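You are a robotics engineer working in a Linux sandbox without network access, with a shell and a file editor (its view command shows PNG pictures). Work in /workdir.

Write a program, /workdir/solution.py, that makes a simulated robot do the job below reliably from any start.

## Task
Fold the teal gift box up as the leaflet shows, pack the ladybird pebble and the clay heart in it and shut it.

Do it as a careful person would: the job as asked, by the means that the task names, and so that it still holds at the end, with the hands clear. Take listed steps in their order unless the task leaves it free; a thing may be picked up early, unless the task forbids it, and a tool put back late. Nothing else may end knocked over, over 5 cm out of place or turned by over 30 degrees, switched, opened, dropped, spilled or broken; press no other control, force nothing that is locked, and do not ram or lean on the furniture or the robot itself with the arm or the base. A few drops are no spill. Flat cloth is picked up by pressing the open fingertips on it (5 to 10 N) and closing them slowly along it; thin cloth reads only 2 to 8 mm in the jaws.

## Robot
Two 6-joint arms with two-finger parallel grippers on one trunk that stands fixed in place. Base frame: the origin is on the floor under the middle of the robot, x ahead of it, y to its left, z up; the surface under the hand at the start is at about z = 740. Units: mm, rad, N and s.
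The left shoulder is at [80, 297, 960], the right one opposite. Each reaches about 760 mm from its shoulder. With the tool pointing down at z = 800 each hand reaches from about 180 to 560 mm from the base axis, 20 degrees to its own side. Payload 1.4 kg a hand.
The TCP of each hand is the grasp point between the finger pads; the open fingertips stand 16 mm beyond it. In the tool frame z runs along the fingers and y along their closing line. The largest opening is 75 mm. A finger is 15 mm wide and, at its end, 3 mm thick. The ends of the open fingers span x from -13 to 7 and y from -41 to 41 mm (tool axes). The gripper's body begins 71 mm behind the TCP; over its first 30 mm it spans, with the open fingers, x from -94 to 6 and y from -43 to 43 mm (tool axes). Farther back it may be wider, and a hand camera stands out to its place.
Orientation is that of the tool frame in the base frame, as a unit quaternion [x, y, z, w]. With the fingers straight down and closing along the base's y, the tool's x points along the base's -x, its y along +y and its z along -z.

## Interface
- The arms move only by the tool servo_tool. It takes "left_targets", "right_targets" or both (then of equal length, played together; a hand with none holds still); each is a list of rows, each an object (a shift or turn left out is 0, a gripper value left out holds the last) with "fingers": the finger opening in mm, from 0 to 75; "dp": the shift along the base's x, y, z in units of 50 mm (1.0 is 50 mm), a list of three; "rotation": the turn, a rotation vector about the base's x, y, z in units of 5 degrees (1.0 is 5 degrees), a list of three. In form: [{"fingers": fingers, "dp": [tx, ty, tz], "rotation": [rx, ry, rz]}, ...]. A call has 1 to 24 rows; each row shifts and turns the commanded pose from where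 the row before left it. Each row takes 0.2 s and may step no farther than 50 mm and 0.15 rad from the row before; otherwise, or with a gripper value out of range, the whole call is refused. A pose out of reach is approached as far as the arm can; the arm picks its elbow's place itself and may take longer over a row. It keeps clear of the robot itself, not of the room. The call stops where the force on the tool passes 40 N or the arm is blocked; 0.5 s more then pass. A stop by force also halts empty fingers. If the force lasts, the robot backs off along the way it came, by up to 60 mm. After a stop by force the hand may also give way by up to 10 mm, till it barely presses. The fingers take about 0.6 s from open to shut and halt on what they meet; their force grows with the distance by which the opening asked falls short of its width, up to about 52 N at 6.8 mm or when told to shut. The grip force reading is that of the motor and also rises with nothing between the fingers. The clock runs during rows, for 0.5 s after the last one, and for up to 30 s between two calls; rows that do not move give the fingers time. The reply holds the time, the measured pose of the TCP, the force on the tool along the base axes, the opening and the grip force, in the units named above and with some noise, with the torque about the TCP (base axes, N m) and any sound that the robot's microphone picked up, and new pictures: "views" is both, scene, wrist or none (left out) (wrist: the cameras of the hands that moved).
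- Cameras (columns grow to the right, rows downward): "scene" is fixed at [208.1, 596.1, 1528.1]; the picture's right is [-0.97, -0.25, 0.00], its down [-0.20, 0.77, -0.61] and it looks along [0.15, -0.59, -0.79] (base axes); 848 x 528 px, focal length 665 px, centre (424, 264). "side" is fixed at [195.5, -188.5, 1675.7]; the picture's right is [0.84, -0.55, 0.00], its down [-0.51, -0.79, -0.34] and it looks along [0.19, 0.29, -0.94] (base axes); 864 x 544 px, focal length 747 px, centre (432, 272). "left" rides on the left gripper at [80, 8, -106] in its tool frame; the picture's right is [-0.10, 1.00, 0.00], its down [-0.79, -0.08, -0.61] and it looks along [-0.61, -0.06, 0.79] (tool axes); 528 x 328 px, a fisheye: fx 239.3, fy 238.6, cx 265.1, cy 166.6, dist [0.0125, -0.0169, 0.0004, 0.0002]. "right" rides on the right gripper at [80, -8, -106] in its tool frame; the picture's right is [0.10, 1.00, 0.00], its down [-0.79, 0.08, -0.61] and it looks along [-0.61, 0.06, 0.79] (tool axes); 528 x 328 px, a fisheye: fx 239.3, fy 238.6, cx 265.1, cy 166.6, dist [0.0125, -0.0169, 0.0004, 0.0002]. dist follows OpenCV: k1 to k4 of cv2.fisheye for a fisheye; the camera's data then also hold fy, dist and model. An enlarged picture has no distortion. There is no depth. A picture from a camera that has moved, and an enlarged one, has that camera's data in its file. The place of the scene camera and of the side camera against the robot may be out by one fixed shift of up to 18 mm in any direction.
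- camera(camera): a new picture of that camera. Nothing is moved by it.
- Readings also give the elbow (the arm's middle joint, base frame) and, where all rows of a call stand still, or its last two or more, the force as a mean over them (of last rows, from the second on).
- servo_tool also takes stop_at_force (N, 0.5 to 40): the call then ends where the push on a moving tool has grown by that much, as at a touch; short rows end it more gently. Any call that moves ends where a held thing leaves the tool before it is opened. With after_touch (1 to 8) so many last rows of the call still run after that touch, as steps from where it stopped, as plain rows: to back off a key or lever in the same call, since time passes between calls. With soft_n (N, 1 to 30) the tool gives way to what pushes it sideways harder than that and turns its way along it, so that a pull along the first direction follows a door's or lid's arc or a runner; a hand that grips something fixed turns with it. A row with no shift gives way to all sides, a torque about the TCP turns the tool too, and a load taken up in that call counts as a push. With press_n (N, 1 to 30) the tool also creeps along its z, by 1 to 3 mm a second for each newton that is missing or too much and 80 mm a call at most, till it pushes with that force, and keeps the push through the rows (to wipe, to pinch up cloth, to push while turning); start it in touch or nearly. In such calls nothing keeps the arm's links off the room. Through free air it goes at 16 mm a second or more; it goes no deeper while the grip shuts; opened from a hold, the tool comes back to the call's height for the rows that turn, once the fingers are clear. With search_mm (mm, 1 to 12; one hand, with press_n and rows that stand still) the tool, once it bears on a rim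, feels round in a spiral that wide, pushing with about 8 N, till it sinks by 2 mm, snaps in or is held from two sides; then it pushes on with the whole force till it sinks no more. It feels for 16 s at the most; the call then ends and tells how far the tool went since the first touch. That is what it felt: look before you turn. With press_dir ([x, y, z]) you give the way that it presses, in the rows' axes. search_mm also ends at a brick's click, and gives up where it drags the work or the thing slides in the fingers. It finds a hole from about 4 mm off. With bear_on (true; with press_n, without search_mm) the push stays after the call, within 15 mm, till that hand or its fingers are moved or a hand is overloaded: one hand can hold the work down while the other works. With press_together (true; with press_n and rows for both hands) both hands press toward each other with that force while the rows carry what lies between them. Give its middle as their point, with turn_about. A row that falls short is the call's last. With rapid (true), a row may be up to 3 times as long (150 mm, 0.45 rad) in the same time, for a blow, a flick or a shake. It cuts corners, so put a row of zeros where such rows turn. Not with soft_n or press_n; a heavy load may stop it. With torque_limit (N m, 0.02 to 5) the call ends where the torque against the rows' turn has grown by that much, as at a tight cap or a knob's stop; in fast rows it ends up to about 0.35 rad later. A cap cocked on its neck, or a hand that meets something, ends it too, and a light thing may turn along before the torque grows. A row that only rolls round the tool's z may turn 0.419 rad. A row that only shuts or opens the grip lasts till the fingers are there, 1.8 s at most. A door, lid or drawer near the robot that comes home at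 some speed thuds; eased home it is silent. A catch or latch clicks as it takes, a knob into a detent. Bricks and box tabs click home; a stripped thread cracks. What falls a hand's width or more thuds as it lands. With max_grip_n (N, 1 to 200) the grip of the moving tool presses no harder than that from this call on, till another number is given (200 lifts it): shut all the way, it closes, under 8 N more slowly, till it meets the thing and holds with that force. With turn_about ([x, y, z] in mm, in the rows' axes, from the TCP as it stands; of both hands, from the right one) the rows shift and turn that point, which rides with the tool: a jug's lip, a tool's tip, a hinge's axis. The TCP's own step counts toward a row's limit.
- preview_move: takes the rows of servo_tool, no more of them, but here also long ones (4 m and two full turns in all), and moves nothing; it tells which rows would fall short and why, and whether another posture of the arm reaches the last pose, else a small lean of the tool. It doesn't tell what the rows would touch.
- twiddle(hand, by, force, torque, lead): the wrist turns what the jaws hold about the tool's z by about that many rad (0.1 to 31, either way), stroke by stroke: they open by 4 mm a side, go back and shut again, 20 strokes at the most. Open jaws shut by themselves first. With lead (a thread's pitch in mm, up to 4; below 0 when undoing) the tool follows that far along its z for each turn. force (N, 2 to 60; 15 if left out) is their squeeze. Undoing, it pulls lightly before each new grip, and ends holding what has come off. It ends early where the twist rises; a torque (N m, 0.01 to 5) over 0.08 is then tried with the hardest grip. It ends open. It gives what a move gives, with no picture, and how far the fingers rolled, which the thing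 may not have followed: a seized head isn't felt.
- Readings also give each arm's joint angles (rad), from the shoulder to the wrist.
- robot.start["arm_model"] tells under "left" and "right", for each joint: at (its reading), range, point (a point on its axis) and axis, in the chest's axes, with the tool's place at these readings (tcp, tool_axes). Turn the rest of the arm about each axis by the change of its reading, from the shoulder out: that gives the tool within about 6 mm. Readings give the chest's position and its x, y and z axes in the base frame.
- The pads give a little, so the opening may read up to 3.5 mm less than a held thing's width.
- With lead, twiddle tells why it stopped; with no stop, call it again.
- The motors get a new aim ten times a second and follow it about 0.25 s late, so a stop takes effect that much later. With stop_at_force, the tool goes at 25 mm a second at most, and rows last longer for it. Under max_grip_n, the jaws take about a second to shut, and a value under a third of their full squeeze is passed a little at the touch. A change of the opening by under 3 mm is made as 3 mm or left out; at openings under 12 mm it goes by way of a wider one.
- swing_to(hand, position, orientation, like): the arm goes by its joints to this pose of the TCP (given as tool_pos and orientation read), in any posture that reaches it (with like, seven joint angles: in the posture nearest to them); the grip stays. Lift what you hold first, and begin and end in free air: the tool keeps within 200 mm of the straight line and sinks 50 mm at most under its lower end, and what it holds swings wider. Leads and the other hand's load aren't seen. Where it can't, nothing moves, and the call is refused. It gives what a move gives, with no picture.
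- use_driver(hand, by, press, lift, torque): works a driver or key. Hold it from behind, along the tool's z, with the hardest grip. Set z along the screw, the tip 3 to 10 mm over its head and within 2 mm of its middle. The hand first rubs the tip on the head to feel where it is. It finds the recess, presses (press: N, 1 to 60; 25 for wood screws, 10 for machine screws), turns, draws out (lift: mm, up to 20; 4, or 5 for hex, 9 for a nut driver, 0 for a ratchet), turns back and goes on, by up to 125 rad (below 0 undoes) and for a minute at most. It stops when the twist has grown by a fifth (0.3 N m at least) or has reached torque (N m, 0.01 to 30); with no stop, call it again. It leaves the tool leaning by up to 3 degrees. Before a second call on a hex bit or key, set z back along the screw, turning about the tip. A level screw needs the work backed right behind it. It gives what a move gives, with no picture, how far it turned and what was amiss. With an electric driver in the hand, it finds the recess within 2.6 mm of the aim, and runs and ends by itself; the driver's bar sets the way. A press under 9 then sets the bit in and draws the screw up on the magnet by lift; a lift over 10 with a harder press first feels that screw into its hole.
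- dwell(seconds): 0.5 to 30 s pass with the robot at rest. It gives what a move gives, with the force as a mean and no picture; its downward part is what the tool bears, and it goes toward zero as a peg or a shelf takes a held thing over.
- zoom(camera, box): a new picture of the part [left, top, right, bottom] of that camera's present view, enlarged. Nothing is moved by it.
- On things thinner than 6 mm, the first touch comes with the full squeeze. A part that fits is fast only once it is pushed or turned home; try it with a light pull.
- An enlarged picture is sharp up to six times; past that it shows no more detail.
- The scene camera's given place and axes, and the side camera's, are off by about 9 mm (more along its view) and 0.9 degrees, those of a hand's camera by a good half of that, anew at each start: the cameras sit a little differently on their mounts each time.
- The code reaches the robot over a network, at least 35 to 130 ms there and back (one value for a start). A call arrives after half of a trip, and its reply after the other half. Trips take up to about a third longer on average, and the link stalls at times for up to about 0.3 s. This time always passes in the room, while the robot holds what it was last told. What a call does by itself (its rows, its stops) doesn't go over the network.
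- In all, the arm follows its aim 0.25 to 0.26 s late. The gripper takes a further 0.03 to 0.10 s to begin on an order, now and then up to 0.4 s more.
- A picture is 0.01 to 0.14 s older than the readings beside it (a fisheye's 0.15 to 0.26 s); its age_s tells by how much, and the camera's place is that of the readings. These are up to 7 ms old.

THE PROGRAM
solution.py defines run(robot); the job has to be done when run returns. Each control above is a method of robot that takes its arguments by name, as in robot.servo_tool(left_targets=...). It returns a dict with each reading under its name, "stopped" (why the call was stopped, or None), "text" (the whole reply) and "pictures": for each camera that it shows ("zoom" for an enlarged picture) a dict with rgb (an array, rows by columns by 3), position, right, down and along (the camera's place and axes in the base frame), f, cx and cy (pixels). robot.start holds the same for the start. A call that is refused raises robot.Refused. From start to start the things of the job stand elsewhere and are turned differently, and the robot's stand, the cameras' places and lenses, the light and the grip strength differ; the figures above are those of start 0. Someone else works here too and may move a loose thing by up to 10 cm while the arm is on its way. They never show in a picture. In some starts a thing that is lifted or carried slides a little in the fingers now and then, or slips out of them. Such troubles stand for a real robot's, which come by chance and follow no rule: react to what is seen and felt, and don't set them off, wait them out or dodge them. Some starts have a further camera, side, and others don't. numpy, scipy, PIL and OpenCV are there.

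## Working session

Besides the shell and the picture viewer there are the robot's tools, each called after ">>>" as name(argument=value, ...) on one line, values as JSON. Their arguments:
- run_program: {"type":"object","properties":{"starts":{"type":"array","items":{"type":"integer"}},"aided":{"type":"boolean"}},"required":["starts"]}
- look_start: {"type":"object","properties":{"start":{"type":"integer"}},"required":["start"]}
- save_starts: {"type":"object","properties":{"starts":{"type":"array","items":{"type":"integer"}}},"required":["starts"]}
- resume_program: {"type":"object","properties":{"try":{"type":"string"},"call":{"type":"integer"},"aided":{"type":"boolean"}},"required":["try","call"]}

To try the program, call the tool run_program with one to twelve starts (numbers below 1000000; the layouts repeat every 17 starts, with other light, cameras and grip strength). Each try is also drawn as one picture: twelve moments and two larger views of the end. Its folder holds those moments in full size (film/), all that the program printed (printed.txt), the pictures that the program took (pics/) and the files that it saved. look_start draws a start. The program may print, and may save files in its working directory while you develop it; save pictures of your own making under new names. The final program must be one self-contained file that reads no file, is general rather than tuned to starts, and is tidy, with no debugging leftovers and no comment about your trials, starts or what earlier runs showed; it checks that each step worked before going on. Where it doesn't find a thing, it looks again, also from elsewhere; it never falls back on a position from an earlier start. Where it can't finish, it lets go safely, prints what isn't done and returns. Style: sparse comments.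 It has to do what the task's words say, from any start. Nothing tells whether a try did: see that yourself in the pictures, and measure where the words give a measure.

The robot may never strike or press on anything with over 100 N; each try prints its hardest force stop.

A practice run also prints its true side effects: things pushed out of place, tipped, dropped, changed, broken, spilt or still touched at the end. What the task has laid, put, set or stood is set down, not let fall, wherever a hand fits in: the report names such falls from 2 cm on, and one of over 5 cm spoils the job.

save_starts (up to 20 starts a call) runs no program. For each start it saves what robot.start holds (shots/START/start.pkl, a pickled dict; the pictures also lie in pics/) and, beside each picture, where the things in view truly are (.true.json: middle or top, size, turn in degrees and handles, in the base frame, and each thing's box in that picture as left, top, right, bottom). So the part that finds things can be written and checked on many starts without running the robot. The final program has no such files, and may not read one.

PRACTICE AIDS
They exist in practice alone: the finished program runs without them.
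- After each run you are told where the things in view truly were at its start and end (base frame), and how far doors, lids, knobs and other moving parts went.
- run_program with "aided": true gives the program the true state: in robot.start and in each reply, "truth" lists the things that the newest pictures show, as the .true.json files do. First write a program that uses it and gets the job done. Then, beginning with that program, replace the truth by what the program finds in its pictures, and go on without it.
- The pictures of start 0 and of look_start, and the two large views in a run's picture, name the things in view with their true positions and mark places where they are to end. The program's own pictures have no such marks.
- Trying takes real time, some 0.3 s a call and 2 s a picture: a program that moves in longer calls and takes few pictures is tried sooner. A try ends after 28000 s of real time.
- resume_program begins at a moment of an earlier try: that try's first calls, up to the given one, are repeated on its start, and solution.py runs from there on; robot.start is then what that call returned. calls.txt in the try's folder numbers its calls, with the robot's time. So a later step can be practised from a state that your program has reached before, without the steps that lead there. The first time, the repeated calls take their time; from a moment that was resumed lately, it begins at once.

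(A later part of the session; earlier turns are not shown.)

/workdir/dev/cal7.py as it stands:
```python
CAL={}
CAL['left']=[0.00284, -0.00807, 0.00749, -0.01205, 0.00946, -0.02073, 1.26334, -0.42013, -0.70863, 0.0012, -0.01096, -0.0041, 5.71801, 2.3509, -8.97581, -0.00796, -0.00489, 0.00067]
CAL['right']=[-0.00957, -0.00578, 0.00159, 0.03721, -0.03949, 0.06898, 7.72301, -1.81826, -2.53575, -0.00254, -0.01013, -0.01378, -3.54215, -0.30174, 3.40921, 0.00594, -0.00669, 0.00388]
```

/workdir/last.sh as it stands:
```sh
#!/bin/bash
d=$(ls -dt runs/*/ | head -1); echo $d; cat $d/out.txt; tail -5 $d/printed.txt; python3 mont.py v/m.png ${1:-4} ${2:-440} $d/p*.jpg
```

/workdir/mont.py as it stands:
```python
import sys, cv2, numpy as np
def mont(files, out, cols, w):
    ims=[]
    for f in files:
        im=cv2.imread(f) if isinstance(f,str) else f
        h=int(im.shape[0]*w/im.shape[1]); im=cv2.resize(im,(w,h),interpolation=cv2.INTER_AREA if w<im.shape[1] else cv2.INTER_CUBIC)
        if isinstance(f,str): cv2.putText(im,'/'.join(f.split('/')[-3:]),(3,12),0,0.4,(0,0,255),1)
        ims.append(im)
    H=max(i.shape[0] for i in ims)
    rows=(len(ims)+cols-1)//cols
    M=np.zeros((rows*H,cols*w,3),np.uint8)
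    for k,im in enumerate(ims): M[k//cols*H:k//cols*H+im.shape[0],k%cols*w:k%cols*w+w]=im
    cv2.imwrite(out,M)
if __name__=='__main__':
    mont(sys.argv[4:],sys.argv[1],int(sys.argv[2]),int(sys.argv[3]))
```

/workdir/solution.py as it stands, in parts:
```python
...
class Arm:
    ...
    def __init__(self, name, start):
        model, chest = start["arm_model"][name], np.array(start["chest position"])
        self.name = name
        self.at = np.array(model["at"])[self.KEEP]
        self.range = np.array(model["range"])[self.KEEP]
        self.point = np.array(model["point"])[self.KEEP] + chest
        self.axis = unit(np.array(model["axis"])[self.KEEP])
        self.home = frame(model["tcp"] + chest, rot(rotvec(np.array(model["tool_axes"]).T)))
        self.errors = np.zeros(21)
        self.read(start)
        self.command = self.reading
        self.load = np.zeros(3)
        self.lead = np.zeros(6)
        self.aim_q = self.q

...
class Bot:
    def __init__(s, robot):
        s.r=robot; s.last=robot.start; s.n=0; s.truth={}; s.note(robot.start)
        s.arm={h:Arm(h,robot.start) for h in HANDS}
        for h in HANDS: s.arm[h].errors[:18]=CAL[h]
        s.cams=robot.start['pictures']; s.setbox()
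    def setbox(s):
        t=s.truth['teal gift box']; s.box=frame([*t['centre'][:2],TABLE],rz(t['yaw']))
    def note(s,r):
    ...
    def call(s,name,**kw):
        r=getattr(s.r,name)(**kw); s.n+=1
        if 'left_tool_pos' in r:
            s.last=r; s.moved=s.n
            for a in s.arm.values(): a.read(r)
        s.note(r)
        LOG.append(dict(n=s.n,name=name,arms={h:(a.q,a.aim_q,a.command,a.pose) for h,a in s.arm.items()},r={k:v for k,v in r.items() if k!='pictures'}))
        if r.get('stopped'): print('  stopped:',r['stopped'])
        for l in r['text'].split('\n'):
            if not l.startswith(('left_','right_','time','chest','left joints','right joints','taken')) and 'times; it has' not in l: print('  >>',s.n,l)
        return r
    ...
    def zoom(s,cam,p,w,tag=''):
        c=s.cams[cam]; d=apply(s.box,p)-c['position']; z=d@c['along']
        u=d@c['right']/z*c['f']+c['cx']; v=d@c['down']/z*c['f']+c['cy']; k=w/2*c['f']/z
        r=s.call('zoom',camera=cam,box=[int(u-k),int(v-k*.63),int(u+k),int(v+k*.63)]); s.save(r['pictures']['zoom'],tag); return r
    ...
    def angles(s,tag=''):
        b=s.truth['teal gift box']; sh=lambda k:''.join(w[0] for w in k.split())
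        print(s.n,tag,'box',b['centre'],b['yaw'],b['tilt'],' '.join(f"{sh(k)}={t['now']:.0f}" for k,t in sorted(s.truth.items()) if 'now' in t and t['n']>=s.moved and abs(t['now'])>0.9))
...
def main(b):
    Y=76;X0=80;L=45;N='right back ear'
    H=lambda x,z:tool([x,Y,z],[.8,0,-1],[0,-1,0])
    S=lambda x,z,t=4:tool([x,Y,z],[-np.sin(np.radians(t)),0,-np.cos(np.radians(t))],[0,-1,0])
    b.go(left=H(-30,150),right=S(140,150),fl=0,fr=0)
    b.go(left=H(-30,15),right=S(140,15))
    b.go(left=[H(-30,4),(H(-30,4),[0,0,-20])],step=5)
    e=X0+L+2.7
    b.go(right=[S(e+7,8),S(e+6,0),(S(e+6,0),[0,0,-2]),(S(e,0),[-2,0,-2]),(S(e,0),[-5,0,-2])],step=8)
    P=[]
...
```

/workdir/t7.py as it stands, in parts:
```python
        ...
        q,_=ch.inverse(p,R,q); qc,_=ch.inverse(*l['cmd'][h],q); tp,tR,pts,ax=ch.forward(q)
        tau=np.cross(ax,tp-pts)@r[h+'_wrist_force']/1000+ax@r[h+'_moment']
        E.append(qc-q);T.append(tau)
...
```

```bash
cd /workdir
mkdir -p src && cat > src/a_arm.py <<'EOF'
import cv2
import numpy as np
from scipy import ndimage as ndi
from scipy.spatial.transform import Rotation

NAME = {-1: "left", 1: "right"}
TABLE = 740.0
TIP = np.array([1.0, 0.0, 16.0])
STIFFNESS = np.array([80.0, 80.0, 80.0, 10.0, 10.0, 10.0])
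FRICTION = np.radians([0.2, 0.36, 0.44, 0.36, 0.24, 0.28])
SAG = np.radians([0, 0.05, 0.02, 0.45, 0.5, 0])
WEIGHTS = np.triu(np.ones((6, 6))) * np.array([0, 1.47, 0.98, 0.47, 0.4, 0.6]) * 9.81e-3

inv, norm = np.linalg.inv, np.linalg.norm


class Trouble(Exception):
    pass


def cos(deg):
    return np.cos(np.radians(deg))


def sin(deg):
    return np.sin(np.radians(deg))


def rot(v):
    return cv2.Rodrigues(np.asarray(v, float))[0]


def rotvec(R):
    return Rotation.from_matrix(R).as_rotvec()


def unit(v):
    v = np.asarray(v, float)
    return v / (norm(v, axis=-1, keepdims=True) + 1e-12)


def wrap(deg):
    return (deg + 180) % 360 - 180


def steps(a, b, size):
    return np.linspace(a, b, int(np.ceil(abs(b - a) / size)) + 1)


def frame(p=(0, 0, 0), R=np.eye(3)):
    T = np.eye(4)
    T[:3, :3], T[:3, 3] = R, p
    return T


def twist(x):
    return frame(x[:3], rot(x[3:6]))


def on_table(x, y, yaw):
    return frame([x, y, TABLE], rot([0, 0, np.radians(yaw)]))


def turn_about(point, axis, deg):
    R = rot(np.radians(deg) * np.asarray(axis))
    return frame(point - R @ point, R)


def apply(T, P):
    return np.asarray(P, float) @ T[:3, :3].T + T[:3, 3]


def blend(A, B, s):
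    return frame(A[:3, 3] + s * (B - A)[:3, 3], rot(s * rotvec(B[:3, :3] @ A[:3, :3].T)) @ A[:3, :3])


def tool(point, wrist, camera, side=1):
    """Fingertips at point, with the wrist and the camera that way from them; side -1 mirrors all in x."""
    mirror = np.array([side, 1.0, 1.0])
    z, x = -unit(wrist * mirror), camera * mirror
    x = unit(x - z * (z @ x))
    return frame(point * mirror, np.c_[x, np.cross(z, x), z])


def shifted(T, *by):
    return frame(by) @ T


def backed(T, by):
    return T @ frame([0, 0, -by])


class Arm:
    """Kinematics of one arm, as its motors read it and as it truly stands."""

    KEEP = [0, 1, 3, 4, 5, 6]

    def __init__(self, name, start):
        model, chest = start["arm_model"][name], np.array(start["chest position"])
        self.name = name
        self.at, self.range, point, axis = (np.array(model[k])[self.KEEP] for k in ("at", "range", "point", "axis"))
        self.point, self.axis = point + chest, unit(axis)
        self.tcp = frame(model["tcp"] + chest, rot(rotvec(np.array(model["tool_axes"]).T)))
        self.errors = np.zeros(21)  # joint offsets, arm's foot, camera's mount, fingertips
        self.read(start)
        self.settle()

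    def read(self, reply):
        get = lambda key: np.array(reply[f"{self.name}_{key}"])
        self.reading = frame(get("tool_pos"), Rotation.from_quat(get("orientation")).as_matrix())
        self.q = self.solve(self.reading, get("joint angles")[self.KEEP], self.nominal)[0]
        self.opening = float(get("opening"))

    def settle(self):
        self.command, self.aim_q, self.load, self.lead = self.reading, self.q, np.zeros(3), np.zeros(6)

    def nominal(self, q):
        R, t = np.eye(3), np.zeros(3)
        points, axes = np.empty((6, 3)), np.empty((6, 3))
        for j, (p, a) in enumerate(zip(self.point, self.axis)):
            points[j], axes[j] = R @ p + t, R @ a
            R = R @ rot(a * (q[j] - self.at[j]))
            t = points[j] - R @ p
        return frame(t, R) @ self.tcp, points, axes

    def true(self, q):
        T, points, axes = self.nominal(q)
        centres = np.array([points[0], points[1:3].mean(0), points[2:4].mean(0), *points[4:], apply(T, [-44, 0, -95])])
        lever = WEIGHTS @ centres - WEIGHTS.sum(1)[:, None] * points
        torque = axes[:, 1] * lever[:, 0] - axes[:, 0] * lever[:, 1]
        T, points, axes = self.nominal(q + self.errors[:6] + SAG * torque)
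        foot = frame(self.point[0]) @ twist(self.errors[6:12]) @ frame(-self.point[0])
        return foot @ T @ frame(TIP + self.errors[18:]), apply(foot, points), axes @ foot[:3, :3].T

    def solve(self, goal, q, model):
        for _ in range(30):
            T, points, axes = model(q)
            miss = np.r_[goal[:3, 3] - T[:3, 3], 200 * rotvec(goal[:3, :3] @ T[:3, :3].T)]
            if norm(miss) < 0.03:
                break
            J = np.c_[np.cross(axes, T[:3, 3] - points), 200 * axes]
            step = np.linalg.solve(J @ J.T + (20 + miss @ miss / 4) * np.eye(6), J @ miss)
            q = np.clip(q + step * min(1, 0.5 / np.abs(step).max()), *self.range.T)
        return q, norm(miss)

    def posture(self, goal):
        """Joint angles for goal, or None if the arm can't take it with room to spare."""
        out = apply(goal, [-45, 0, -182]) - self.point[0]
        q, miss = self.solve(goal, np.array([-np.arctan2(out[1], out[0]), 0.8, 1.5, 0.8, 1.57, 0]), self.true)
        spare = min(*(q - self.range[:, 0]), *(self.range[:, 1] - q))
        bulk = apply(goal, [[88, 0, -132], [-45, 0, -110], [-45, 0, -182]])
        near_trunk = (bulk[:, 0] < [215, 240, 230]) & (bulk[:, 2] < 950)
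        return q if miss < 1 and spare > 0.08 and q[2] > 0.65 and not near_trunk.any() else None

    @property
    def pose(self):
        return self.true(self.q)[0]

    @property
    def aim(self):
        return self.true(self.aim_q)[0]

    def row(self, goal, load):
        """The servo row that brings the tips to goal and has the soft joints push there with load."""
        q = self.solve(goal, self.aim_q, self.true)[0]
        self.lead = np.clip(self.lead + 1.6 * (q - self.aim_q), -FRICTION, FRICTION)
        self.aim_q, self.load = q, load
        T, points, axes = self.true(q)
        torque = np.cross(axes, T[:3, 3] - points) @ load / 1000
        old, new = self.command, self.nominal(q + self.lead + torque * (1 / STIFFNESS + SAG))[0]
        shift, turn = (new - old)[:3, 3], rotvec(new[:3, :3] @ old[:3, :3].T)
        part = 1 / max(1, norm(shift) / 49, norm(turn) / 0.148)
        self.command = blend(old, new, part)
        return {"dp": (part * shift / 50).tolist(), "rotation": (part * np.degrees(turn) / 5).tolist()}
EOF
cat > src/b_box.py <<'EOF'


CARD = 3.0
CORNER = [(47.5 + 20 * cos(a), 241 + 20 * sin(a)) for a in (0, 30, 60, 90)]

# The flat blank, x along its length and y toward the lid. name: parent, hinge point, way out from it, outline.
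MIDDLE = {
    "base": (None, (0, 0), (0, 1), [(83, -49), (83, 49)]),
    "front": ("base", (0, -49), (0, -1), [(80, -110), (80, -49)]),
    "back": ("base", (0, 49), (0, 1), [(80, 49), (80, 110)]),
    "lid": ("back", (0, 110), (0, 1), [(72.3, 110), (72.3, 204.3)]),
    "tuck": ("lid", (0, 204.3), (0, 1), [(67.5, 204.3), *CORNER]),
}
PAIRED = {
    "front ear": ("front", (80, 0), (1, 0), [(80, -108.3), (100, -106.5), (125, -91.5), (125, -52.5), (80, -52.5)]),
    "back ear": ("back", (80, 0), (1, 0), [(80, 52.5), (125, 52.5), (125, 91.5), (100, 106.5), (80, 108.3)]),
    "wing": ("lid", (72.3, 0), (1, 0), [(72.3, 112.5), (92, 119.5), (101, 126), (113, 138), (124.3, 153), (124.3, 181), (72.3, 199.6)]),
    "outer": ("base", (83, 0), (1, 0), [(83, -50.6), (144.2, -50.6), (144.2, 50.6), (83, 50.6)]),
    "top": ("outer", (144.2, 0), (1, 0), [(144.2, -46.5), (151, -46.3), (151, 46.3), (144.2, 46.5)]),
    "inner": ("top", (151, 0), (1, 0), [(151, -46.3), (210.7, -43.8), (210.7, 43.8), (151, 46.3)]),
}


class Panel:
    def __init__(self, parent, hinge, out, outline):
        self.parent, self.outline = parent, np.array(outline, float)
        self.hinge, self.out = np.array([*hinge, CARD / 2]), np.array([*out, 0.0])
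        self.axis = np.cross(self.out, [0, 0, 1])


def make_panels():
    panels = {name: Panel(*spec[:3], spec[3] + [(-x, y) for x, y in spec[3][::-1]]) for name, spec in MIDDLE.items()}
    for side in NAME:
        for name, (parent, hinge, _, outline) in PAIRED.items():
            parent = (parent, side) if parent in PAIRED else parent
            panels[name, side] = Panel(parent, (side * hinge[0], 0), (side, 0), [(side * x, y) for x, y in outline[::side]])
    return panels


PANELS = make_panels()


def folded(angles):
    """For each panel, the transform from the flat blank to its folded place."""
    frames = {None: np.eye(4)}
    for name, panel in PANELS.items():
        frames[name] = frames[panel.parent] @ turn_about(panel.hinge, panel.axis, angles.get(name, 0))
    return frames
EOF
cat > src/d_hands.py <<'EOF'


class Hands:
    """Moves the fingertips through poses given in the frame of the box."""

    def __init__(self, robot):
        self.robot = robot
        self.arms = {side: Arm(name, robot.start) for side, name in NAME.items()}
        self.place = np.zeros(3)
        self.clicks = 0

    @property
    def box(self):
        return on_table(*self.place)

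    def call(self, name, **arguments):
        reply = getattr(self.robot, name)(**arguments)
        for arm in self.arms.values():
            arm.read(reply)
        self.clicks += "click" in reply["text"]
        return reply

    def aim(self, side):
        return inv(self.box) @ self.arms[side].aim

    def pose(self, side):
        return inv(self.box) @ self.arms[side].pose

    def play(self, rows, **options):
        count = max(map(len, rows.values()))
        rows = {NAME[side] + "_targets": r + [{"dp": [0, 0, 0]}] * (count - len(r)) for side, r in rows.items()}
        for i in range(0, count, 24):
            reply = self.call("servo_tool", **{key: r[i:i + 24] for key, r in rows.items()}, **options)
            if reply["stopped"] or "out of reach" in reply["text"]:
                for arm in self.arms.values():
                    if arm.name + "_targets" in rows:
                        arm.settle()
                raise Trouble(f"a move was cut short ({reply['stopped'] or 'out of reach'})")

    def move(self, paths, step=25, **options):
        """paths: per side, poses or (pose, load) or (pose, load, opening); the hands keep in step."""
        rows = {side: [] for side in paths}
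        for k in range(max(map(len, paths.values()))):
            legs, count = [], 1
            for side, path in paths.items():
                point, arm = path[min(k, len(path) - 1)], self.arms[side]
                T, load, *opening = point if isinstance(point, tuple) else (point, (0, 0, 0))
                A, B, F, G = arm.aim, self.box @ T, arm.load, self.box[:3, :3] @ load
                turn = norm(rotvec(B[:3, :3] @ A[:3, :3].T))
                count = max(count, norm((B - A)[:3, 3]) / step, turn / 0.12 + norm(G - F) / 5)
                legs.append((side, A, B, F, G, opening))
            for side, A, B, F, G, opening in legs:
                leg = [self.arms[side].row(blend(A, B, s), F + s * (G - F)) for s in steps(0, 1, 1 / count)[1:]]
                if opening:
                    leg[0]["fingers"] = float(opening[0])
                rows[side] += leg
        self.play(rows, **options)

    def go(self, side, *path, **options):
        self.move({side: path}, **options)

    def swing(self, goals, opening=None):
        """Free moves, evenly in all joints."""
        rows = {}
        for side, T in goals.items():
            arm = self.arms[side]
            start, end = arm.aim_q, arm.posture(self.box @ T)
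            if end is None:
                raise Trouble(f"the {arm.name} arm can't reach {np.round(apply(self.box, T[:3, 3]))}")
            A, B = arm.aim, self.box @ T
            count = 2 + max(norm((B - A)[:3, 3]) / 32, norm(rotvec(B[:3, :3] @ A[:3, :3].T)) / 0.11, np.abs(end - start).max() / 0.11)
            rows[side] = [arm.row(arm.true(start + s * (end - start))[0], np.zeros(3)) for s in [*steps(0, 1, 1 / count)[1:], 1]]
            if opening is not None:
                rows[side][0]["fingers"] = opening
        self.play(rows)

    def grip(self, side, opening, force=200):
        self.play({side: [{"fingers": opening}] + [{"dp": [0, 0, 0]}] * 3}, max_grip_n=force)

    def wait(self, seconds):
        self.call("dwell", seconds=seconds)
EOF
cat > dev/dbg.py <<'EOF'


import pickle, builtins, traceback
np.set_printoptions(precision=1, suppress=True, linewidth=200)
_out=open('out.txt','w')
def print(*a): builtins.print(*a,file=_out,flush=True)
TN={'front wall':'front','back wall':'back','lid':'lid','tuck flap':'tuck'}
for _s,_n in NAME.items():
    for _a,_b in (('front ear','front ear'),('back ear','back ear'),('lid wing','wing'),('outer wall','outer'),('wall top','top'),('inner wall','inner')): TN[f'{_n} {_a}']=(_b,_s)
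def short(k): return k if isinstance(k,str) else ''.join(w[0] for w in k[0].split())+'?RL'[k[1]]
def fmt(A): return ' '.join(f'{short(k)}={v:.0f}' for k,v in A.items() if abs(v)>1.5)
class Spy:
    def __init__(s,robot):
        s.r=robot; s.start=robot.start; s.Refused=robot.Refused; s.n=globals().get('N0',0); s.truth={}; s.log=[]; s.moved=0; s.t=0; s.note(robot.start)
    def note(s,r):
        for t in r.get('truth',[]): s.truth[t['name'].replace('teal gift box ','')]=dict(t,n=s.n)
    def fresh(s): return {k:t for k,t in s.truth.items() if t['n']>=s.moved}
    def true_angles(s): return {TN[k]:s.fresh()[k]['now'] for k in TN if k in s.fresh()}
    def __getattr__(s,name):
        def f(**kw):
            r=getattr(s.r,name)(**kw); s.n+=1
            if 'left_tool_pos' in r: s.moved=s.n; s.t=r['time']; s.last=r
            s.note(r)
            s.log.append(dict(n=s.n,name=name,r={k:v for k,v in r.items() if k!='pictures'}))
            for l in r['text'].split('\n'):
                if not l.startswith(('left_','right_','time','chest','left joints','right joints','taken')) and 'times; it has' not in l and l.strip(): print('  >>',s.n,l[:200])
            return r
        return f
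class Debug:
    def show(s,tag,*sides):
        for h in sides:
            T,G=s.pose(h),s.aim(h)
            print(s.robot.n,tag,'?RL'[h],'p',T[:3,3],'err',(T-G)[:3,3],'F',s.box[:3,:3].T@s.robot.last[NAME[h]+'_wrist_force'],'o',s.arms[h].opening,'q',np.degrees(s.arms[h].q).round())
    def save(s,p,tag): cv2.imwrite(f'p{s.robot.n:03d}_{tag}.jpg',p['rgb'][...,::-1])
    def snap(s,tag,*cams,at=(0,20,60),w=520):
        for cam in cams or ('scene',):
            if cam in NAME: s.save(s.robot.camera(camera=NAME[cam])['pictures'][NAME[cam]],tag); continue
            if not hasattr(s,'_c'+cam): setattr(s,'_c'+cam,s.robot.camera(camera=cam)['pictures'][cam])
            c=getattr(s,'_c'+cam); d=apply(s.box,at)-c['position']; z=d@c['along']
            u=d@c['right']/z*c['f']+c['cx']; v=d@c['down']/z*c['f']+c['cy']; k=w/2*c['f']/z
            s.save(s.robot.zoom(camera=cam,box=[int(max(0,u-k)),int(max(0,v-k*.63)),int(min(u+k,c['rgb'].shape[1])),int(min(v+k*.63,c['rgb'].shape[0]))])['pictures']['zoom'],tag)
        b=s.robot.truth.get('teal gift box')
        if b: print(s.robot.n,f't={s.robot.t:.0f}',tag,b['centre'],b['yaw'],b['tilt'],fmt(s.robot.true_angles()))
    def mark(s,tag):
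        st=dict(n=s.robot.n,place=s.place.tolist(),angles={k:float(v) for k,v in s.angles.items()},arms={h:{k:np.asarray(getattr(a,k)).tolist() for k in ('errors','command','aim_q','load','lead')} for h,a in s.arms.items()})
        open(f'mark_{tag}.txt','w').write(f'\nSTATE={st!r}\nN0={s.robot.n}\n'); print('MARK',tag,s.robot.n)
    def restore(s):
        s.place=np.array(STATE['place']); s.angles=dict(STATE['angles'])
        for h,a in s.arms.items():
            for k,v in STATE['arms'][h].items(): setattr(a,k,np.array(v))
class Oracle(Debug,Job):
    def look(s,*moved,**kw):
        s.wait(.5)
        for c in ('left','right'): s.robot.camera(camera=c)
        s.snap('look')
        s.angles.update(s.robot.true_angles()); t=s.robot.fresh(); b=t['teal gift box']
        F=folded(s.angles); P=[[0,0]]; Q=[b['centre'][:2]]
        for k,n in TN.items():
            if k in t and (isinstance(n,str) or n[0] in('outer','top','inner')): P.append(apply(F[n],PANELS[n].hinge)[:2]); Q.append(t[k]['pivot'][:2])
        P,Q=np.array(P)@[1,1j],np.array(Q)@[1,1j]; z=np.sum((Q-Q.mean())*np.conj(P-P.mean()))+3000*np.exp(1j*np.radians(b['yaw'])); z/=abs(z); c=Q.mean()-z*P.mean()
        s.place=np.array([c.real,c.imag,np.degrees(np.angle(z))])
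        if np.abs(c+z*P-Q).max()>2: s.place=np.array([*b['centre'][:2],b['yaw']])
def run(robot):
    spy=Spy(robot)
    try:
        if 'arm_model' not in spy.start: spy.start=dict(spy.start,arm_model=ARM_MODEL)
        main(spy)
    except Trouble as e: print('TROUBLE',e)
    except Exception: print(traceback.format_exc())
    finally: pickle.dump(spy.log,open('log.pkl','wb'))
def oracle(spy):
    j=Oracle(spy)
    for h,a in j.arms.items(): a.errors[:18]=CAL[NAME[h]]
    if 'STATE' in globals(): j.restore()
    return j
EOF
cat > src/e_job.py <<'EOF'


STATION = np.array([400.0, 0.0, -90.0])
FRONTWARD, OUTWARD, UP = (0, -1, 0), (1, 0, 0), (0, 0, 1)


def home(side):
    return tool((250, -20, 150), (0.45, -0.1, 1), FRONTWARD, side)


class Job(Hands):
    def __init__(self, robot):
        super().__init__(robot)
        self.angles = dict.fromkeys(list(PANELS)[1:], 0.0)

    def drag(self, goal, spots, headings=range(0, 360, 20)):
        """Presses the open fingertips on the card at one of the spots and slides the blank to goal."""
        change = np.r_[goal[:2] - self.place[:2], wrap(goal[2] - self.place[2])]
        best = None
        for side, arm in self.arms.items():
            for spot in spots:
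                for heading in headings:
                    T = tool((*spot, CARD), UP, (cos(heading), sin(heading), 0))
                    cost = 0
                    for s in (0, 1, 0.5):
                        q = arm.posture(on_table(*self.place + s * change) @ shifted(T, 0, 0, 30))
                        cost = np.inf if q is None else max(cost, abs(q[5]) / 2 + abs(q[2] - 1.7))
                        if q is None:
                            break
                    if cost < (best[0] if best else np.inf):
                        best = cost, side, T
        if best is None:
            raise Trouble("the blank lies out of reach")
        _, side, T = best
        self.swing({side: shifted(T, 0, 0, 50)}, 60)
        self.go(side, shifted(T, 0, 0, 8), T, (T, (0, 0, -6)), step=15)
        poses = [inv(self.box) @ on_table(*self.place + s * change) @ T for s in steps(0, 1, 1 / max(2, norm(change[:2]) / 12, abs(change[2]) / 5))]
        pull = 2.5 * (poses[-1] - T)[:3, 3] / (norm((poses[-1] - T)[:3, 3]) + 0.3 * abs(change[2]) + 1)
        self.go(side, *[(P, pull + (0, 0, -6)) for P in poses], (poses[-1], (0, 0, -6)), poses[-1], shifted(poses[-1], 0, 0, 15), shifted(poses[-1], 0, 0, 60))
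        self.place = self.place + change
        return side

    def rest(self, *sides):
        self.swing({side: home(side) for side in sides or NAME}, 0)

    def hold(self, side, x, y, force=20, wrist=(1, 0, 1)):
        T = tool((x, y, CARD + 1.5), wrist, FRONTWARD, side)
        self.swing({side: shifted(backed(T, 25), 0, 0, 15)}, 0)
        self.go(side, shifted(T, 0, 0, 8), T, (T, (0, 0, -force)), step=12)

    def let_go(self, side):
        T = self.aim(side)
        self.go(side, T, shifted(backed(T, 25), 0, 0, 15))

    def crease(self, name, point):
        """The hinge's frame at a point of the flap: origin, function of the angle giving the flap's way, radius."""
        panel = PANELS[name]
        T = folded(self.angles)[panel.parent]
        point = np.array([*point, CARD / 2])
        radius = (point - panel.hinge) @ panel.out
        return apply(T, point - radius * panel.out), lambda a: T[:3, :3] @ (cos(a) * panel.out + sin(a) * np.array(UP)), radius

    def prise(self, side, name, point, normal, by, push, lift, follow=0.6):
        """Pushes a fingertip against the cut edge of a flap that lies low and lifts it by friction."""
        panel, start = PANELS[name], max(0, self.angles[name])
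        normal = unit([*normal, 0])
        camera = np.cross(normal, UP) * (side if abs(normal[0]) > 0.7 else side * np.sign(normal[1]))
        flap = lambda a: turn_about(panel.hinge, panel.axis, a)
        edge = apply(flap(start), [*point, 0])
        T = tool(edge * (1, 1, 0) + (2.7 + 0.14 * edge[2]) * normal, UP + 0.07 * normal, camera)
        before = shifted(T, *7 * normal)
        self.swing({side: shifted(before, 0, 0, 40 + edge[2])}, 0)
        self.go(side, shifted(before, 0, 0, 10), before, (before, (0, 0, -2)), (T, -2 * normal + (0, 0, -2)), (T, -push * normal + (0, 0, -2)), step=10)
        path = []
        for a in steps(0, by, 4)[1:]:
            lean = turn_about(edge, panel.axis, follow * a)
            P = shifted(lean @ T, *apply(flap(a), edge) - edge)
            path.append((P, flap(start + a)[:3, :3] @ (-push * normal + (0, 0, lift * min(1, a / 12)))))
        self.go(side, *path, step=12)
        self.wait(3)
        self.show("prise", side); self.snap("prise", side)
        self.go(side, P, shifted(P, *25 * normal), shifted(P, *25 * normal + (0, 0, 25)))

    def sweep(self, side, name, point, wrist, camera, end, force=0.8, bite=9, inward=None):
        """The path of a finger that hooks the flap's edge and then follows its outer face round the hinge."""
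        origin, way, radius = self.crease(name, point)
        T = tool((0, 0, 0), wrist, camera, side)
        slant = np.degrees(np.arctan2(-T[:3, 2] @ way(90), -T[:3, 2] @ way(0)))
        path = []
        for a in steps(self.angles[name], end, min(8, 800 / radius)):
            finger = max(a, slant)
            tip = origin + radius * way(a) - bite * way(finger) + np.interp(a - slant, (0, 90), (4, 1.5)) * way(finger - 90)
            if inward is not None:
                tip += np.interp(a, (115, 150), (0, 1)) * (inward[0] * np.array([1, 0, 0]) - inward[1] * way(a))
            tip[2] = max(tip[2], 2.5)
            path.append((shifted(T, *tip), force * min(1, (a - self.angles[name]) / 60) * way(a + 90)))
        return shifted(path[0][0], *12 * unit(way(slant - 90) * (1, 1, 0))), path
EOF
cat > dev/x1.py <<'EOF'
def main(spy):
    j=oracle(spy); j.look(); j.rest()
    s=j.drag(np.array([330,-40,-110.]),[(0,0),(0,45)]); j.rest(); j.look()
    j.hold(-1,-10,15)
    for k in range(3):
        if j.angles['back']>12: break
        j.prise(1,'back',(87,194.3),(.34,.94),40,3,1.1); j.look()
    j.let_go(-1); j.hold(-1,165,10)
    pre,path=j.sweep(1,'back',(80,195),(.8,.05,1),OUTWARD,172,1.2,12,(-30,50))
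    j.swing({1:shifted(pre,0,0,40)}); j.go(1,pre)
    for k in range(0,len(path),8): j.go(1,*path[k:k+8]); j.show('sw',1); j.snap('sw')
    j.wait(8); j.go(1,*[p[0] for p in path[::-1][:18]]); j.go(1,shifted(j.aim(1),100,0,0)); j.let_go(-1); j.rest(); j.look(); j.mark('back')
EOF
cat > build.sh <<'EOF'
#!/bin/bash
cat src/a_arm.py src/b_box.py $(ls src/c_*.py 2>/dev/null) src/d_hands.py src/e_job.py dev/dbg.py dev/cal7.py "$@" > solution.py; python3 -c "import ast;ast.parse(open('solution.py').read())"
EOF
chmod +x build.sh; python3 - <<'EOF'
import pickle,numpy as np
s=pickle.load(open('/workdir/shots/7/start.pkl','rb'))
open('/workdir/dev/cal7.py','a').write('ARM_MODEL='+repr({h:{k:np.asarray(v).tolist() for k,v in m.items()} for h,m in s['arm_model'].items()})+'\n')
EOF
./build.sh dev/x1.py; python3 - <<'EOF'
import sys; sys.path.insert(0,'/workdir')
import os; os.chdir('/tmp')
from solution import *
import builtins,time
s=pickle.load(open('/workdir/shots/7/start.pkl','rb'))
a=Arm('right',s)
for x in range(400,600,20):
    t=time.time(); T=tool((x,-300,743),UP,(0,-1,0)); q,m=a.solve(T,np.array([0,.8,1.5,.8,1.57,0]),a.true); builtins.print(x,q,round(m,2),a.posture(T) is not None,round(time.time()-t,3))
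EOF
```

```text
400 [ 0.1  0.6  2.   0.5  1.6 -1.4] 0.0 True 0.004
420 [ 0.1  0.6  1.9  0.6  1.6 -1.4] 0.0 True 0.003
440 [ 0.1  0.7  1.8  0.6  1.6 -1.5] 0.0 True 0.003
460 [ 0.1  0.7  1.7  0.7  1.6 -1.5] 0.0 True 0.003
480 [ 0.1  0.8  1.6  0.7  1.6 -1.5] 0.0 True 0.003
500 [ 0.1  0.9  1.5  0.8  1.6 -1.5] 0.0 True 0.003
520 [ 0.1  1.   1.3  0.9  1.6 -1.5] 0.0 True 0.003
540 [ 0.1  1.   1.1  0.9  1.6 -1.5] 0.01 True 0.003
560 [ 0.1  1.1  1.   1.   1.6 -1.5] 0.0 True 0.004
580 [ 0.1  1.3  0.7  1.2  1.6 -1.5] 0.01 True 0.004
```

>>> run_program(starts=[7], aided=true)

```text
start 7: the program ran to its end; ended at 15 s after 10 calls; force stops 0; side effects: none; picture: runs/018_start7/film.png
truly, at the start (base frame, mm): teal gift box middle [364.0, -8.0, 741.0], turned -98.0 degrees; ladybird pebble middle [286.0, 249.0, 751.0], turned -126.0 degrees; teal gift box inside top [368.0, -8.0, 743.0], turned -98.0 degrees; clay heart middle [290.0, -398.0, 748.0], turned -104.0 degrees; teal gift box right inner wall middle [340.0, -187.0, 741.0], turned to -0.0 degrees (shut 90.0, open 0.0); teal gift box right wall top middle [345.0, -154.0, 741.0], turned to -0.0 degrees (shut 90.0, open 0.0); teal gift box right outer wall middle [349.0, -121.0, 741.0], turned to -0.0 degrees (shut 90.0, open 0.0); teal gift box right back ear middle [428.0, -118.0, 741.0], turned to 0.0 degrees (shut 90.0, open 0.0); teal gift box right lid wing middle [507.0, -122.0, 741.0], turned to 0.0 degrees (shut 90.0, open 0.0); teal gift box right front ear middle [273.0, -98.0, 741.0], turned to -0.0 degrees (shut 90.0, open 0.0); teal gift box left front ear middle [300.0, 103.0, 741.0], turned to -0.0 degrees (shut 90.0, open 0.0); teal gift box front wall middle [286.0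, 3.0, 741.0], turned to 0.0 degrees (shut 90.0, open 0.0); teal gift box back wall middle [443.0, -18.0, 741.0], turned to -0.0 degrees (shut 90.0, open 0.0); teal gift box left outer wall middle [379.0, 105.0, 741.0], turned to -0.0 degrees (shut 90.0, open 0.0); teal gift box left wall top middle [384.0, 139.0, 741.0], turned to -0.0 degrees (shut 90.0, open 0.0); teal gift box lid middle [520.0, -28.0, 741.0], turned to -0.0 degrees (shut 90.0, open 0.0)
truly, at the end (base frame, mm): teal gift box middle [346.0, -23.0, 742.0], turned -100.0 degrees; ladybird pebble middle [286.0, 249.0, 751.0], turned -126.0 degrees; teal gift box inside top [350.0, -24.0, 743.0], turned -100.0 degrees; clay heart middle [290.0, -398.0, 748.0], turned -104.0 degrees; teal gift box left inner wall middle [377.0, 155.0, 742.0], turned to 0.0 degrees (shut 90.0, open 0.0); teal gift box left wall top middle [371.0, 122.0, 742.0], turned to 0.0 degrees (shut 90.0, open 0.0); teal gift box right inner wall middle [316.0, -202.0, 742.0], turned to 0.0 degrees (shut 90.0, open 0.0); teal gift box left outer wall middle [366.0, 89.0, 742.0], turned to 0.0 degrees (shut 90.0, open 0.0); teal gift box right wall top middle [322.0, -169.0, 742.0], turned to 0.0 degrees (shut 90.0, open 0.0); teal gift box left back ear middle [440.0, 63.0, 742.0], turned to 0.0 degrees (shut 90.0, open 0.0); teal gift box right front ear middle [253.0, -110.0, 742.0], turned to 0.0 degrees (shut 90.0, open 0.0); teal gift box right outer wall middle [327.0, -136.0, 742.0], turned to 0.0 degrees (shut 90.0, open 0.0); teal gift box left front ear middle [287.0, 89.0, 742.0], turned to 0.0 degrees (shut 90.0, open 0.0); teal gift box left lid wing middle [517.0, 43.0, 742.0], turned to 0.0 degrees (shut 90.0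, open 0.0); teal gift box right back ear middle [406.0, -136.0, 742.0], turned to 0.0 degrees (shut 90.0, open 0.0); white one-by-four window frame middle [322.0, -493.0, 761.0], turned 93.0 degrees
truly, parts that move: teal gift box right inner wall turns from 90 (shut) to 0 (open) degrees: -0 at the start, -0 to -0 on the way, 0 at the end; teal gift box right wall top turns from 90 (shut) to 0 (open) degrees: -0 at the start, -0 to -0 on the way, 0 at the end; teal gift box right outer wall turns from 90 (shut) to 0 (open) degrees: -0 at the start, -0 to -0 on the way, 0 at the end; teal gift box right back ear turns from 90 (shut) to 0 (open) degrees: 0 at the start, 0 to 0 on the way, 0 at the end; teal gift box right lid wing turns from 90 (shut) to 0 (open) degrees: 0 at the start, 0 to 0 on the way, 0 at the end; teal gift box right front ear turns from 90 (shut) to 0 (open) degrees: -0 at the start, -0 to -0 on the way, 0 at the end; teal gift box left front ear turns from 90 (shut) to 0 (open) degrees: -0 at the start, -0 to -0 on the way, 0 at the end; teal gift box front wall turns from 90 (shut) to 0 (open) degrees: 0 at the start, 0 to 0 on the way, 0 at the end
```

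```bash
cd /workdir && ./last.sh 4 440
```

```text
runs/018_start7/
5 t=1 look [364.0, -8.0, 741.0] -98.0 0 
  >> 10 right hand out of reach, approached as far as the arm can: row 12 (row 12: the arm would meet the robot's body; short by 17.0 mm and 0.087 rad)
TROUBLE a move was cut short (out of reach)
```

View /workdir/v/m.png

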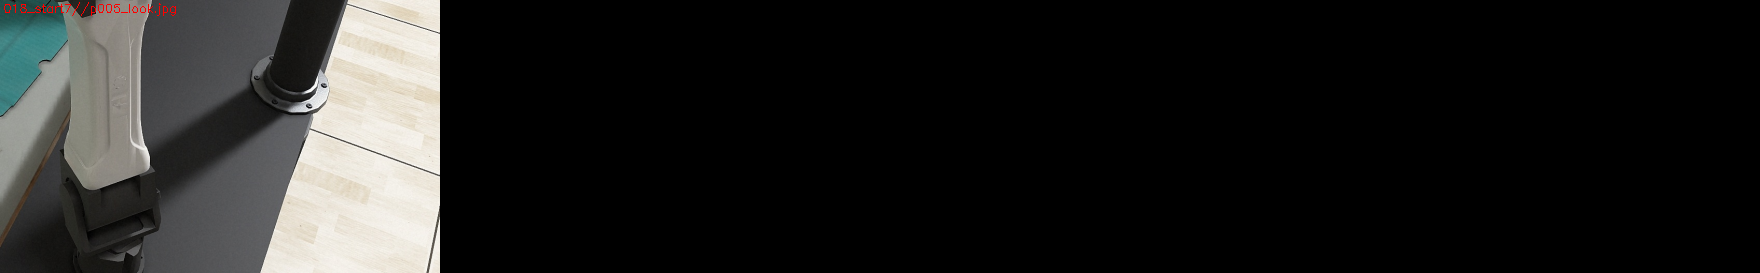

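```bash
cd /workdir && cat > dev/x2.py <<'EOF'
def main(spy):
    j=Oracle(spy); j.place=STATION.copy(); j.rest(); R=spy.r; rng=np.random.default_rng(0); out=[]
    def rows(h,Ts):
        old=j.arms[h].command; rs=[]
        for T in Ts:
            new=T@frame(-TIP); rs.append(dict(dp=((new-old)[:3,3]/50).tolist(),rotation=(np.degrees(rotvec(new[:3,:3]@old[:3,:3].T))/5).tolist())); old=new
        return rs
    def ori(h,p,bias=0):
        while True:
            a=rng.uniform(70,290); T=tool(p,(rng.uniform(-.8,.3),rng.uniform(-.5,.8)*-h,1),(cos(a),sin(a),0))
            if j.arms[h].posture(T) is not None: return T
    for k in range(150):
        T=ori(1,(440,rng.uniform(-300,-50),rng.uniform(743,850))); Ts=[shifted(T,-12*i,0,0) for i in range(24)]
        out.append(('body',Ts,R.preview_move(right_targets=rows(1,Ts))['text']))
    for k in range(250):
        x=rng.uniform(360,450)
        A=ori(-1,(x+rng.uniform(-40,40),130,rng.uniform(743,850))); B=ori(1,(x,-130,rng.uniform(743,850)))
        As=[shifted(A,0,-6*i,0) for i in range(24)]; Bs=[shifted(B,0,6*i,0) for i in range(24)]
        out.append(('pair',(As,Bs),R.preview_move(left_targets=rows(-1,As),right_targets=rows(1,Bs))['text']))
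    pickle.dump(out,open('probe.pkl','wb'))
    a=j.arms[1]; C=a.command
    for k in range(2):
        r=j.call('swing_to',hand='right',position=(C[:3,3]+[0,0,10*k+3]).tolist(),orientation=Rotation.from_matrix(C[:3,:3]).as_quat().tolist()); print('swing',(a.reading-C)[:3,3],r['time'])
        for i in range(3): j.call('servo_tool',right_targets=[dict(dp=[0,0,0])]*2); print('still',(a.reading-C)[:3,3])
    j.call('servo_tool',right_targets=[dict(dp=[.9,0,0])]*8); print('far',(a.reading-C)[:3,3])
    j.call('servo_tool',right_targets=[dict(dp=[-.9,0,0])]*2); print('back90',(a.reading-C)[:3,3])
EOF
./build.sh dev/x2.py
```

```text
(no output)
```

>>> run_program(starts=[7], aided=true)

```text
start 7: the program ran to its end; ended at 31 s after 411 calls; force stops 0; side effects: none; picture: runs/019_start7/film.png
truly, at the start (base frame, mm): teal gift box middle [364.0, -8.0, 741.0], turned -98.0 degrees; ladybird pebble middle [286.0, 249.0, 751.0], turned -126.0 degrees; teal gift box inside top [368.0, -8.0, 743.0], turned -98.0 degrees; clay heart middle [290.0, -398.0, 748.0], turned -104.0 degrees; teal gift box right inner wall middle [340.0, -187.0, 741.0], turned to -0.0 degrees (shut 90.0, open 0.0); teal gift box right wall top middle [345.0, -154.0, 741.0], turned to -0.0 degrees (shut 90.0, open 0.0); teal gift box right outer wall middle [349.0, -121.0, 741.0], turned to -0.0 degrees (shut 90.0, open 0.0); teal gift box right back ear middle [428.0, -118.0, 741.0], turned to 0.0 degrees (shut 90.0, open 0.0); teal gift box right lid wing middle [507.0, -122.0, 741.0], turned to 0.0 degrees (shut 90.0, open 0.0); teal gift box right front ear middle [273.0, -98.0, 741.0], turned to -0.0 degrees (shut 90.0, open 0.0); teal gift box left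 front ear middle [300.0, 103.0, 741.0], turned to -0.0 degrees (shut 90.0, open 0.0); teal gift box front wall middle [286.0, 3.0, 741.0], turned to 0.0 degrees (shut 90.0, open 0.0); teal gift box back wall middle [443.0, -18.0, 741.0], turned to -0.0 degrees (shut 90.0, open 0.0); teal gift box left outer wall middle [379.0, 105.0, 741.0], turned to -0.0 degrees (shut 90.0, open 0.0); teal gift box left wall top middle [384.0, 139.0, 741.0], turned to -0.0 degrees (shut 90.0, open 0.0); teal gift box lid middle [520.0, -28.0, 741.0], turned to -0.0 degrees (shut 90.0, open 0.0)
truly, at the end (base frame, mm): teal gift box middle [364.0, -8.0, 741.0], turned -98.0 degrees; ladybird pebble middle [286.0, 249.0, 751.0], turned -126.0 degrees; teal gift box inside top [368.0, -8.0, 743.0], turned -98.0 degrees; clay heart middle [290.0, -398.0, 748.0], turned -104.0 degrees; teal gift box left inner wall middle [388.0, 172.0, 741.0], turned to -0.0 degrees (shut 90.0, open 0.0); teal gift box left wall top middle [384.0, 139.0, 741.0], turned to -0.0 degrees (shut 90.0, open 0.0); teal gift box left outer wall middle [379.0, 105.0, 741.0], turned to -0.0 degrees (shut 90.0, open 0.0); teal gift box right inner wall middle [340.0, -187.0, 741.0], turned to -0.0 degrees (shut 90.0, open 0.0); teal gift box right back ear middle [428.0, -118.0, 741.0], turned to 0.0 degrees (shut 90.0, open 0.0); teal gift box right lid wing middle [507.0, -122.0, 741.0], turned to 0.0 degrees (shut 90.0, open 0.0); teal gift box left front ear middle [300.0, 103.0, 741.0], turned to -0.0 degrees (shut 90.0, open 0.0); teal gift box right wall top middle [345.0, -154.0, 741.0], turned to -0.0 degrees (shut 90.0, open 0.0); teal gift box left back ear middle [455.0, 82.0, 741.0], turned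 to 0.0 degrees (shut 90.0, open 0.0); teal gift box right outer wall middle [349.0, -121.0, 741.0], turned to -0.0 degrees (shut 90.0, open 0.0); pink two-by-three brick middle [474.0, -485.0, 752.0], turned -88.0 degrees; teal gift box left lid wing middle [532.0, 65.0, 741.0], turned to 0.0 degrees (shut 90.0, open 0.0)
truly, parts that move: teal gift box right inner wall turns from 90 (shut) to 0 (open) degrees: -0 at the start, -0 to -0 on the way, -0 at the end; teal gift box right wall top turns from 90 (shut) to 0 (open) degrees: -0 at the start, -0 to -0 on the way, -0 at the end; teal gift box right outer wall turns from 90 (shut) to 0 (open) degrees: -0 at the start, -0 to -0 on the way, -0 at the end; teal gift box right back ear turns from 90 (shut) to 0 (open) degrees: 0 at the start, 0 to 0 on the way, 0 at the end; teal gift box right lid wing turns from 90 (shut) to 0 (open) degrees: 0 at the start, 0 to 0 on the way, 0 at the end; teal gift box right front ear turns from 90 (shut) to 0 (open) degrees: -0 at the start, -0 to -0 on the way, -0 at the end; teal gift box left front ear turns from 90 (shut) to 0 (open) degrees: -0 at the start, -0 to -0 on the way, -0 at the end; teal gift box front wall turns from 90 (shut) to 0 (open) degrees: 0 at the start, 0 to 0 on the way, 0 at the end
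```

```bash
cd /workdir && cat runs/019_start7/out.txt; python3 -c "
import pickle
o=pickle.load(open('runs/019_start7/probe.pkl','rb'))
for k in (0,1,150,151): print(o[k][2][:600],'\n')"
```

```text
swing [-0.   0.7 -1. ] 22.4
still [-0.   0.5 -1.1]
still [-0.   0.5 -1.1]
still [-0.   0.5 -1.1]
swing [-2.5  0.1  7.1] 26.0
still [-2.5  0.1  7. ]
still [-2.5  0.1  7. ]
still [-2.5  0.1  7. ]
  >> 10 right hand out of reach, approached as far as the arm can: row 4 (row 4: joint 4 at its end (1 is at the shoulder); short by 21.0 mm and 0.0 rad)
far [167.3  -1.1   6.8]
back90 [72.3  1.7 12.9]
right hand would fall short: row 13, 14, 15, 16, 17, 18, 19, 20, 21, 22, 23, 24 (row 13: joint 3 at its end (1 is at the shoulder); short by 6.0 mm and 0.0 rad; no clear posture reaches the last pose from here) 

right hand would fall short: row 18, 19, 20, 21, 22, 23, 24 (row 18: the arm would meet the robot's body; short by 3.0 mm and 0.0 rad; no clear posture reaches the last pose from here) 

every row is in reach 

every row is in reach 
```

```bash
cd /workdir && cat > t9.py <<'EOF'
import pickle,re,collections
exec(open('src/a_arm.py').read())
np.set_printoptions(precision=0,suppress=True,linewidth=200)
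o=pickle.load(open('runs/019_start7/probe.pkl','rb'))
s=pickle.load(open('shots/7/start.pkl','rb')); A={h:Arm(n,s) for h,n in NAME.items()}
print(collections.Counter((k,(re.findall(r'\(row \d+: ([^;]*)',t) or [''])[0]) for k,_,t in o))
L=[]
for k,Ts,t in o:
    m=re.search(r'\(row (\d+): ([^;]*)',t)
    if k=='body' and m and 'body' in m[2]:
        T=Ts[int(m[1])-1]; P=apply(T,[[88,0,-132],[-45,0,-110],[-45,0,-182]]); L.append(np.r_[P.ravel(),T[:3,3]])
L=np.array(L); print(L[np.argsort(L[:,2])][::3])
for k,Ts,t in o:
    m=re.search(r'\(row (\d+): ([^;]*)',t)
    if k=='body' and m and 'joint' in m[2]:
        T=Ts[int(m[1])-1]; q=A[1].posture(Ts[0]); print(m[2][:8],np.degrees(A[1].solve(T,q,A[1].true)[0]),end='; ')
EOF
python3 t9.py | cut -c1-1200
```

```text
Counter({('body', "the arm would meet the robot's body"): 133, ('pair', ''): 115, ('pair', 'the arm would meet the other arm'): 84, ('pair', 'joint 4 at its end (1 is at the shoulder)'): 25, ('pair', 'joint 6 at its end (1 is at the shoulder)'): 22, ('body', 'joint 6 at its end (1 is at the shoulder)'): 10, ('body', 'joint 3 at its end (1 is at the shoulder)'): 7, ('pair', 'joint 4, 6 at its end (1 is at the shoulder)'): 3, ('pair', "the arm can't take that pose from this posture"): 1})
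[[ 175. -154.  808.  283. -114.  878.  246. -145.  931.  308.  -77.  767.]
 [ 180.  -53.  825.  293. -123.  848.  253. -147.  902.  320.  -59.  751.]
 [ 173. -191.  830.  269.  -99.  853.  225.  -84.  908.  308. -153.  755.]
 [ 173. -190.  839.  177.  -66.  891.  140.  -99.  943.  236.  -54.  789.]
 [ 182. -423.  841.  188. -302.  899.  171. -341.  957.  212. -278.  785.]
 [ 167. -140.  852.  300. -133.  871.  282. -173.  928.  284.  -69.  771.]
 [ 161. -318.  855.  241. -214.  885.  235. -243.  950.  224. -201.  768.]
 [ 175. -123.  860.  295. -176.  831.  277. -218.  886.  284.  -90.  750.]
 [ 170. -358.  862.  276. -313.  933.  235. -337.  987.  308. -290.  821.]
 [ 164. -340.  864.  211. -222.  910.  207. -258.  972.  200. -202.  793.]
 [ 156. -217.  866.  287. -189.  882.  277. -230.  940.  260. -131.  782.]
 [ 157. -196.  868.  248. -110.  920.  236. -152.  978.  236.  -72.  808.]
 [ 184. -203.  872.  181.  -73.  908.  162. -104.  971.  212.  -68.  794.]
 [ 141. -211.  874.  179.  -92.  923.  166. -126.  985.  188.  -76.  805.]
 [ 111. -141.  876.  239. -174.  903.  207. -202.  961.  248. -117.  799.]
 [ 153. -313.  884.  197. -185.  884.  186. -194.  954.  200. -215.  769.]
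 [ 209. -315.  886.  198. -181.  875.  162. -191.  937.  260. -209.  778.]
 [ 120. -162.  888.  212. -260.  877.  186. -276.  942.  224. -200.  774.]
 [  92. -223.  894.  212. -171.  927.  187. -187.  993.  212. -164.  809.]
 [  92. -239.  896.  209. -171.  895.  205. -187.  965.  176. -168.  781.]
 [ 166. -245.  900.  143. -113.  916.  105. -138.  972.  212. -116.  819.]
 [  40. -111.  905.  169. -137.  934.  138. -168.  991.  176.  -78.  831.]
 [ 122. -292.  909.  196. -184.  876.  164. -159.  936.  224. -262.  791.]
 [ 154.  -92.  911.  207. -215.  906.  222. -199.  975.  164. -200.  796.]
 [ 107. -208.  915.  190. -102.  922.  174. -110.  992.  188. -127.  806.]
 [  56. -104.  916.  189. -117.  925.  170. -154.  983.  176.  -51.  827.]
 [ 100. -329.  916.  231. -309.  938.  215. -348.  996.  212. -252.  835.]
 [ 125. -276.  917.  253. -254.  954.  223. -257. 1019.  260. -256.  835.]
 [ 139. -241.  921.  218. -139.  880.  227. -133.  951.  176. -183.  778.]
 [ 201. -288.  922.  164. -165.  964.  172. -198. 1028.  164. -153.  846.]
 [ 168. -148.  924.  199. -269.  873.  178. -289.  939.  224. -195.  783.]
 [ 118. -297.  927.  216. -206.  945.  228. -248. 1003.  164. -169.  845.]
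 [ 172.  -66.  930.  195. -191.  885.  195. -204.  956.  188. -128.  785.]
 [ 166. -327.  935.  125. -201.  960.  109. -231. 1023.  164. -194.  848.]
 [ 102. -219.  940.  170. -335.  951.  138. -334. 1016.  200. -297.  843.]
 [ 109. -343.  942.  176. -226.  941.  140. -219. 1003.  212. -278.  841.]
 [ 172. -111.  944.  203. -220.  870.  198. -251.  935.  200. -133.  789.]
 [ 185. -327.  948.  146. -199.  967.  143. -223. 1035.  164. -204.  850.]
 [ 111.  -29.  950.  197. -128.  919.  199. -133.  991.  164.  -87.  813.]
 [  94.  -86.  954.  222.  -65.  918.  231.  -75.  989.  164.  -57.  815.]
 [ 250. -220.  957.  208. -327.  887.  207. -356.  953.  224. -244.  803.]
 [ 116. -244.  961.  242. -256.  915.  257. -229.  980.  176. -296.  824.]
 [ 190. -372.  966.  161. -246.  929.  150. -240. 1000.  188. -298.  826.]
 [ 178. -108.  969.  186. -220.  894.  176. -250.  959.  200. -134.  814.]
 [ 158. -243. 1002.  188. -343.  916.  197. -378.  979.  164. -251.  844.]]
joint 3  [ 18.  32. 175. -72.  78. 115.]; joint 6  [ 30.  -5. 162.  18. 100. 118.]; joint 3  [  1. -12. 175. -24.  66. -89.]; joint 6  [ 29.   6. 130.  42. 106. 118.]; joint 6  [ 31. -14. 169.  -5.  93. 118.]; joint 3  [ 10. -25. 175. -12.  93.  89.]; joint 3  [ 13. -24. 175.  -5.  80.  61.]; joint 6  [ 46.  -2. 141.  29. 124. 118.]; joint 6  [ 42.   7. 147.   0. 116. 118.]; joint 3  [ -6. -40. 175.  12.  65.  59.]; joint 6  [ 19. -22. 159.  15. 108. 118.]; joint 6  [ 54. -28. 160.  33. 110. 118.]; joint 3  [ 39. -27. 175. -11.  86. -37.]; joint 6  [ 46.   4. 151.   0. 107. 118.]; joint 6  [ 37.  24. 126.  29. 101. 118.]; joint 3  [  4.  -4. 175. -35.  60.  74.]; joint 6  [ 39.  15. 164. -25. 111. 118.]; 
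```

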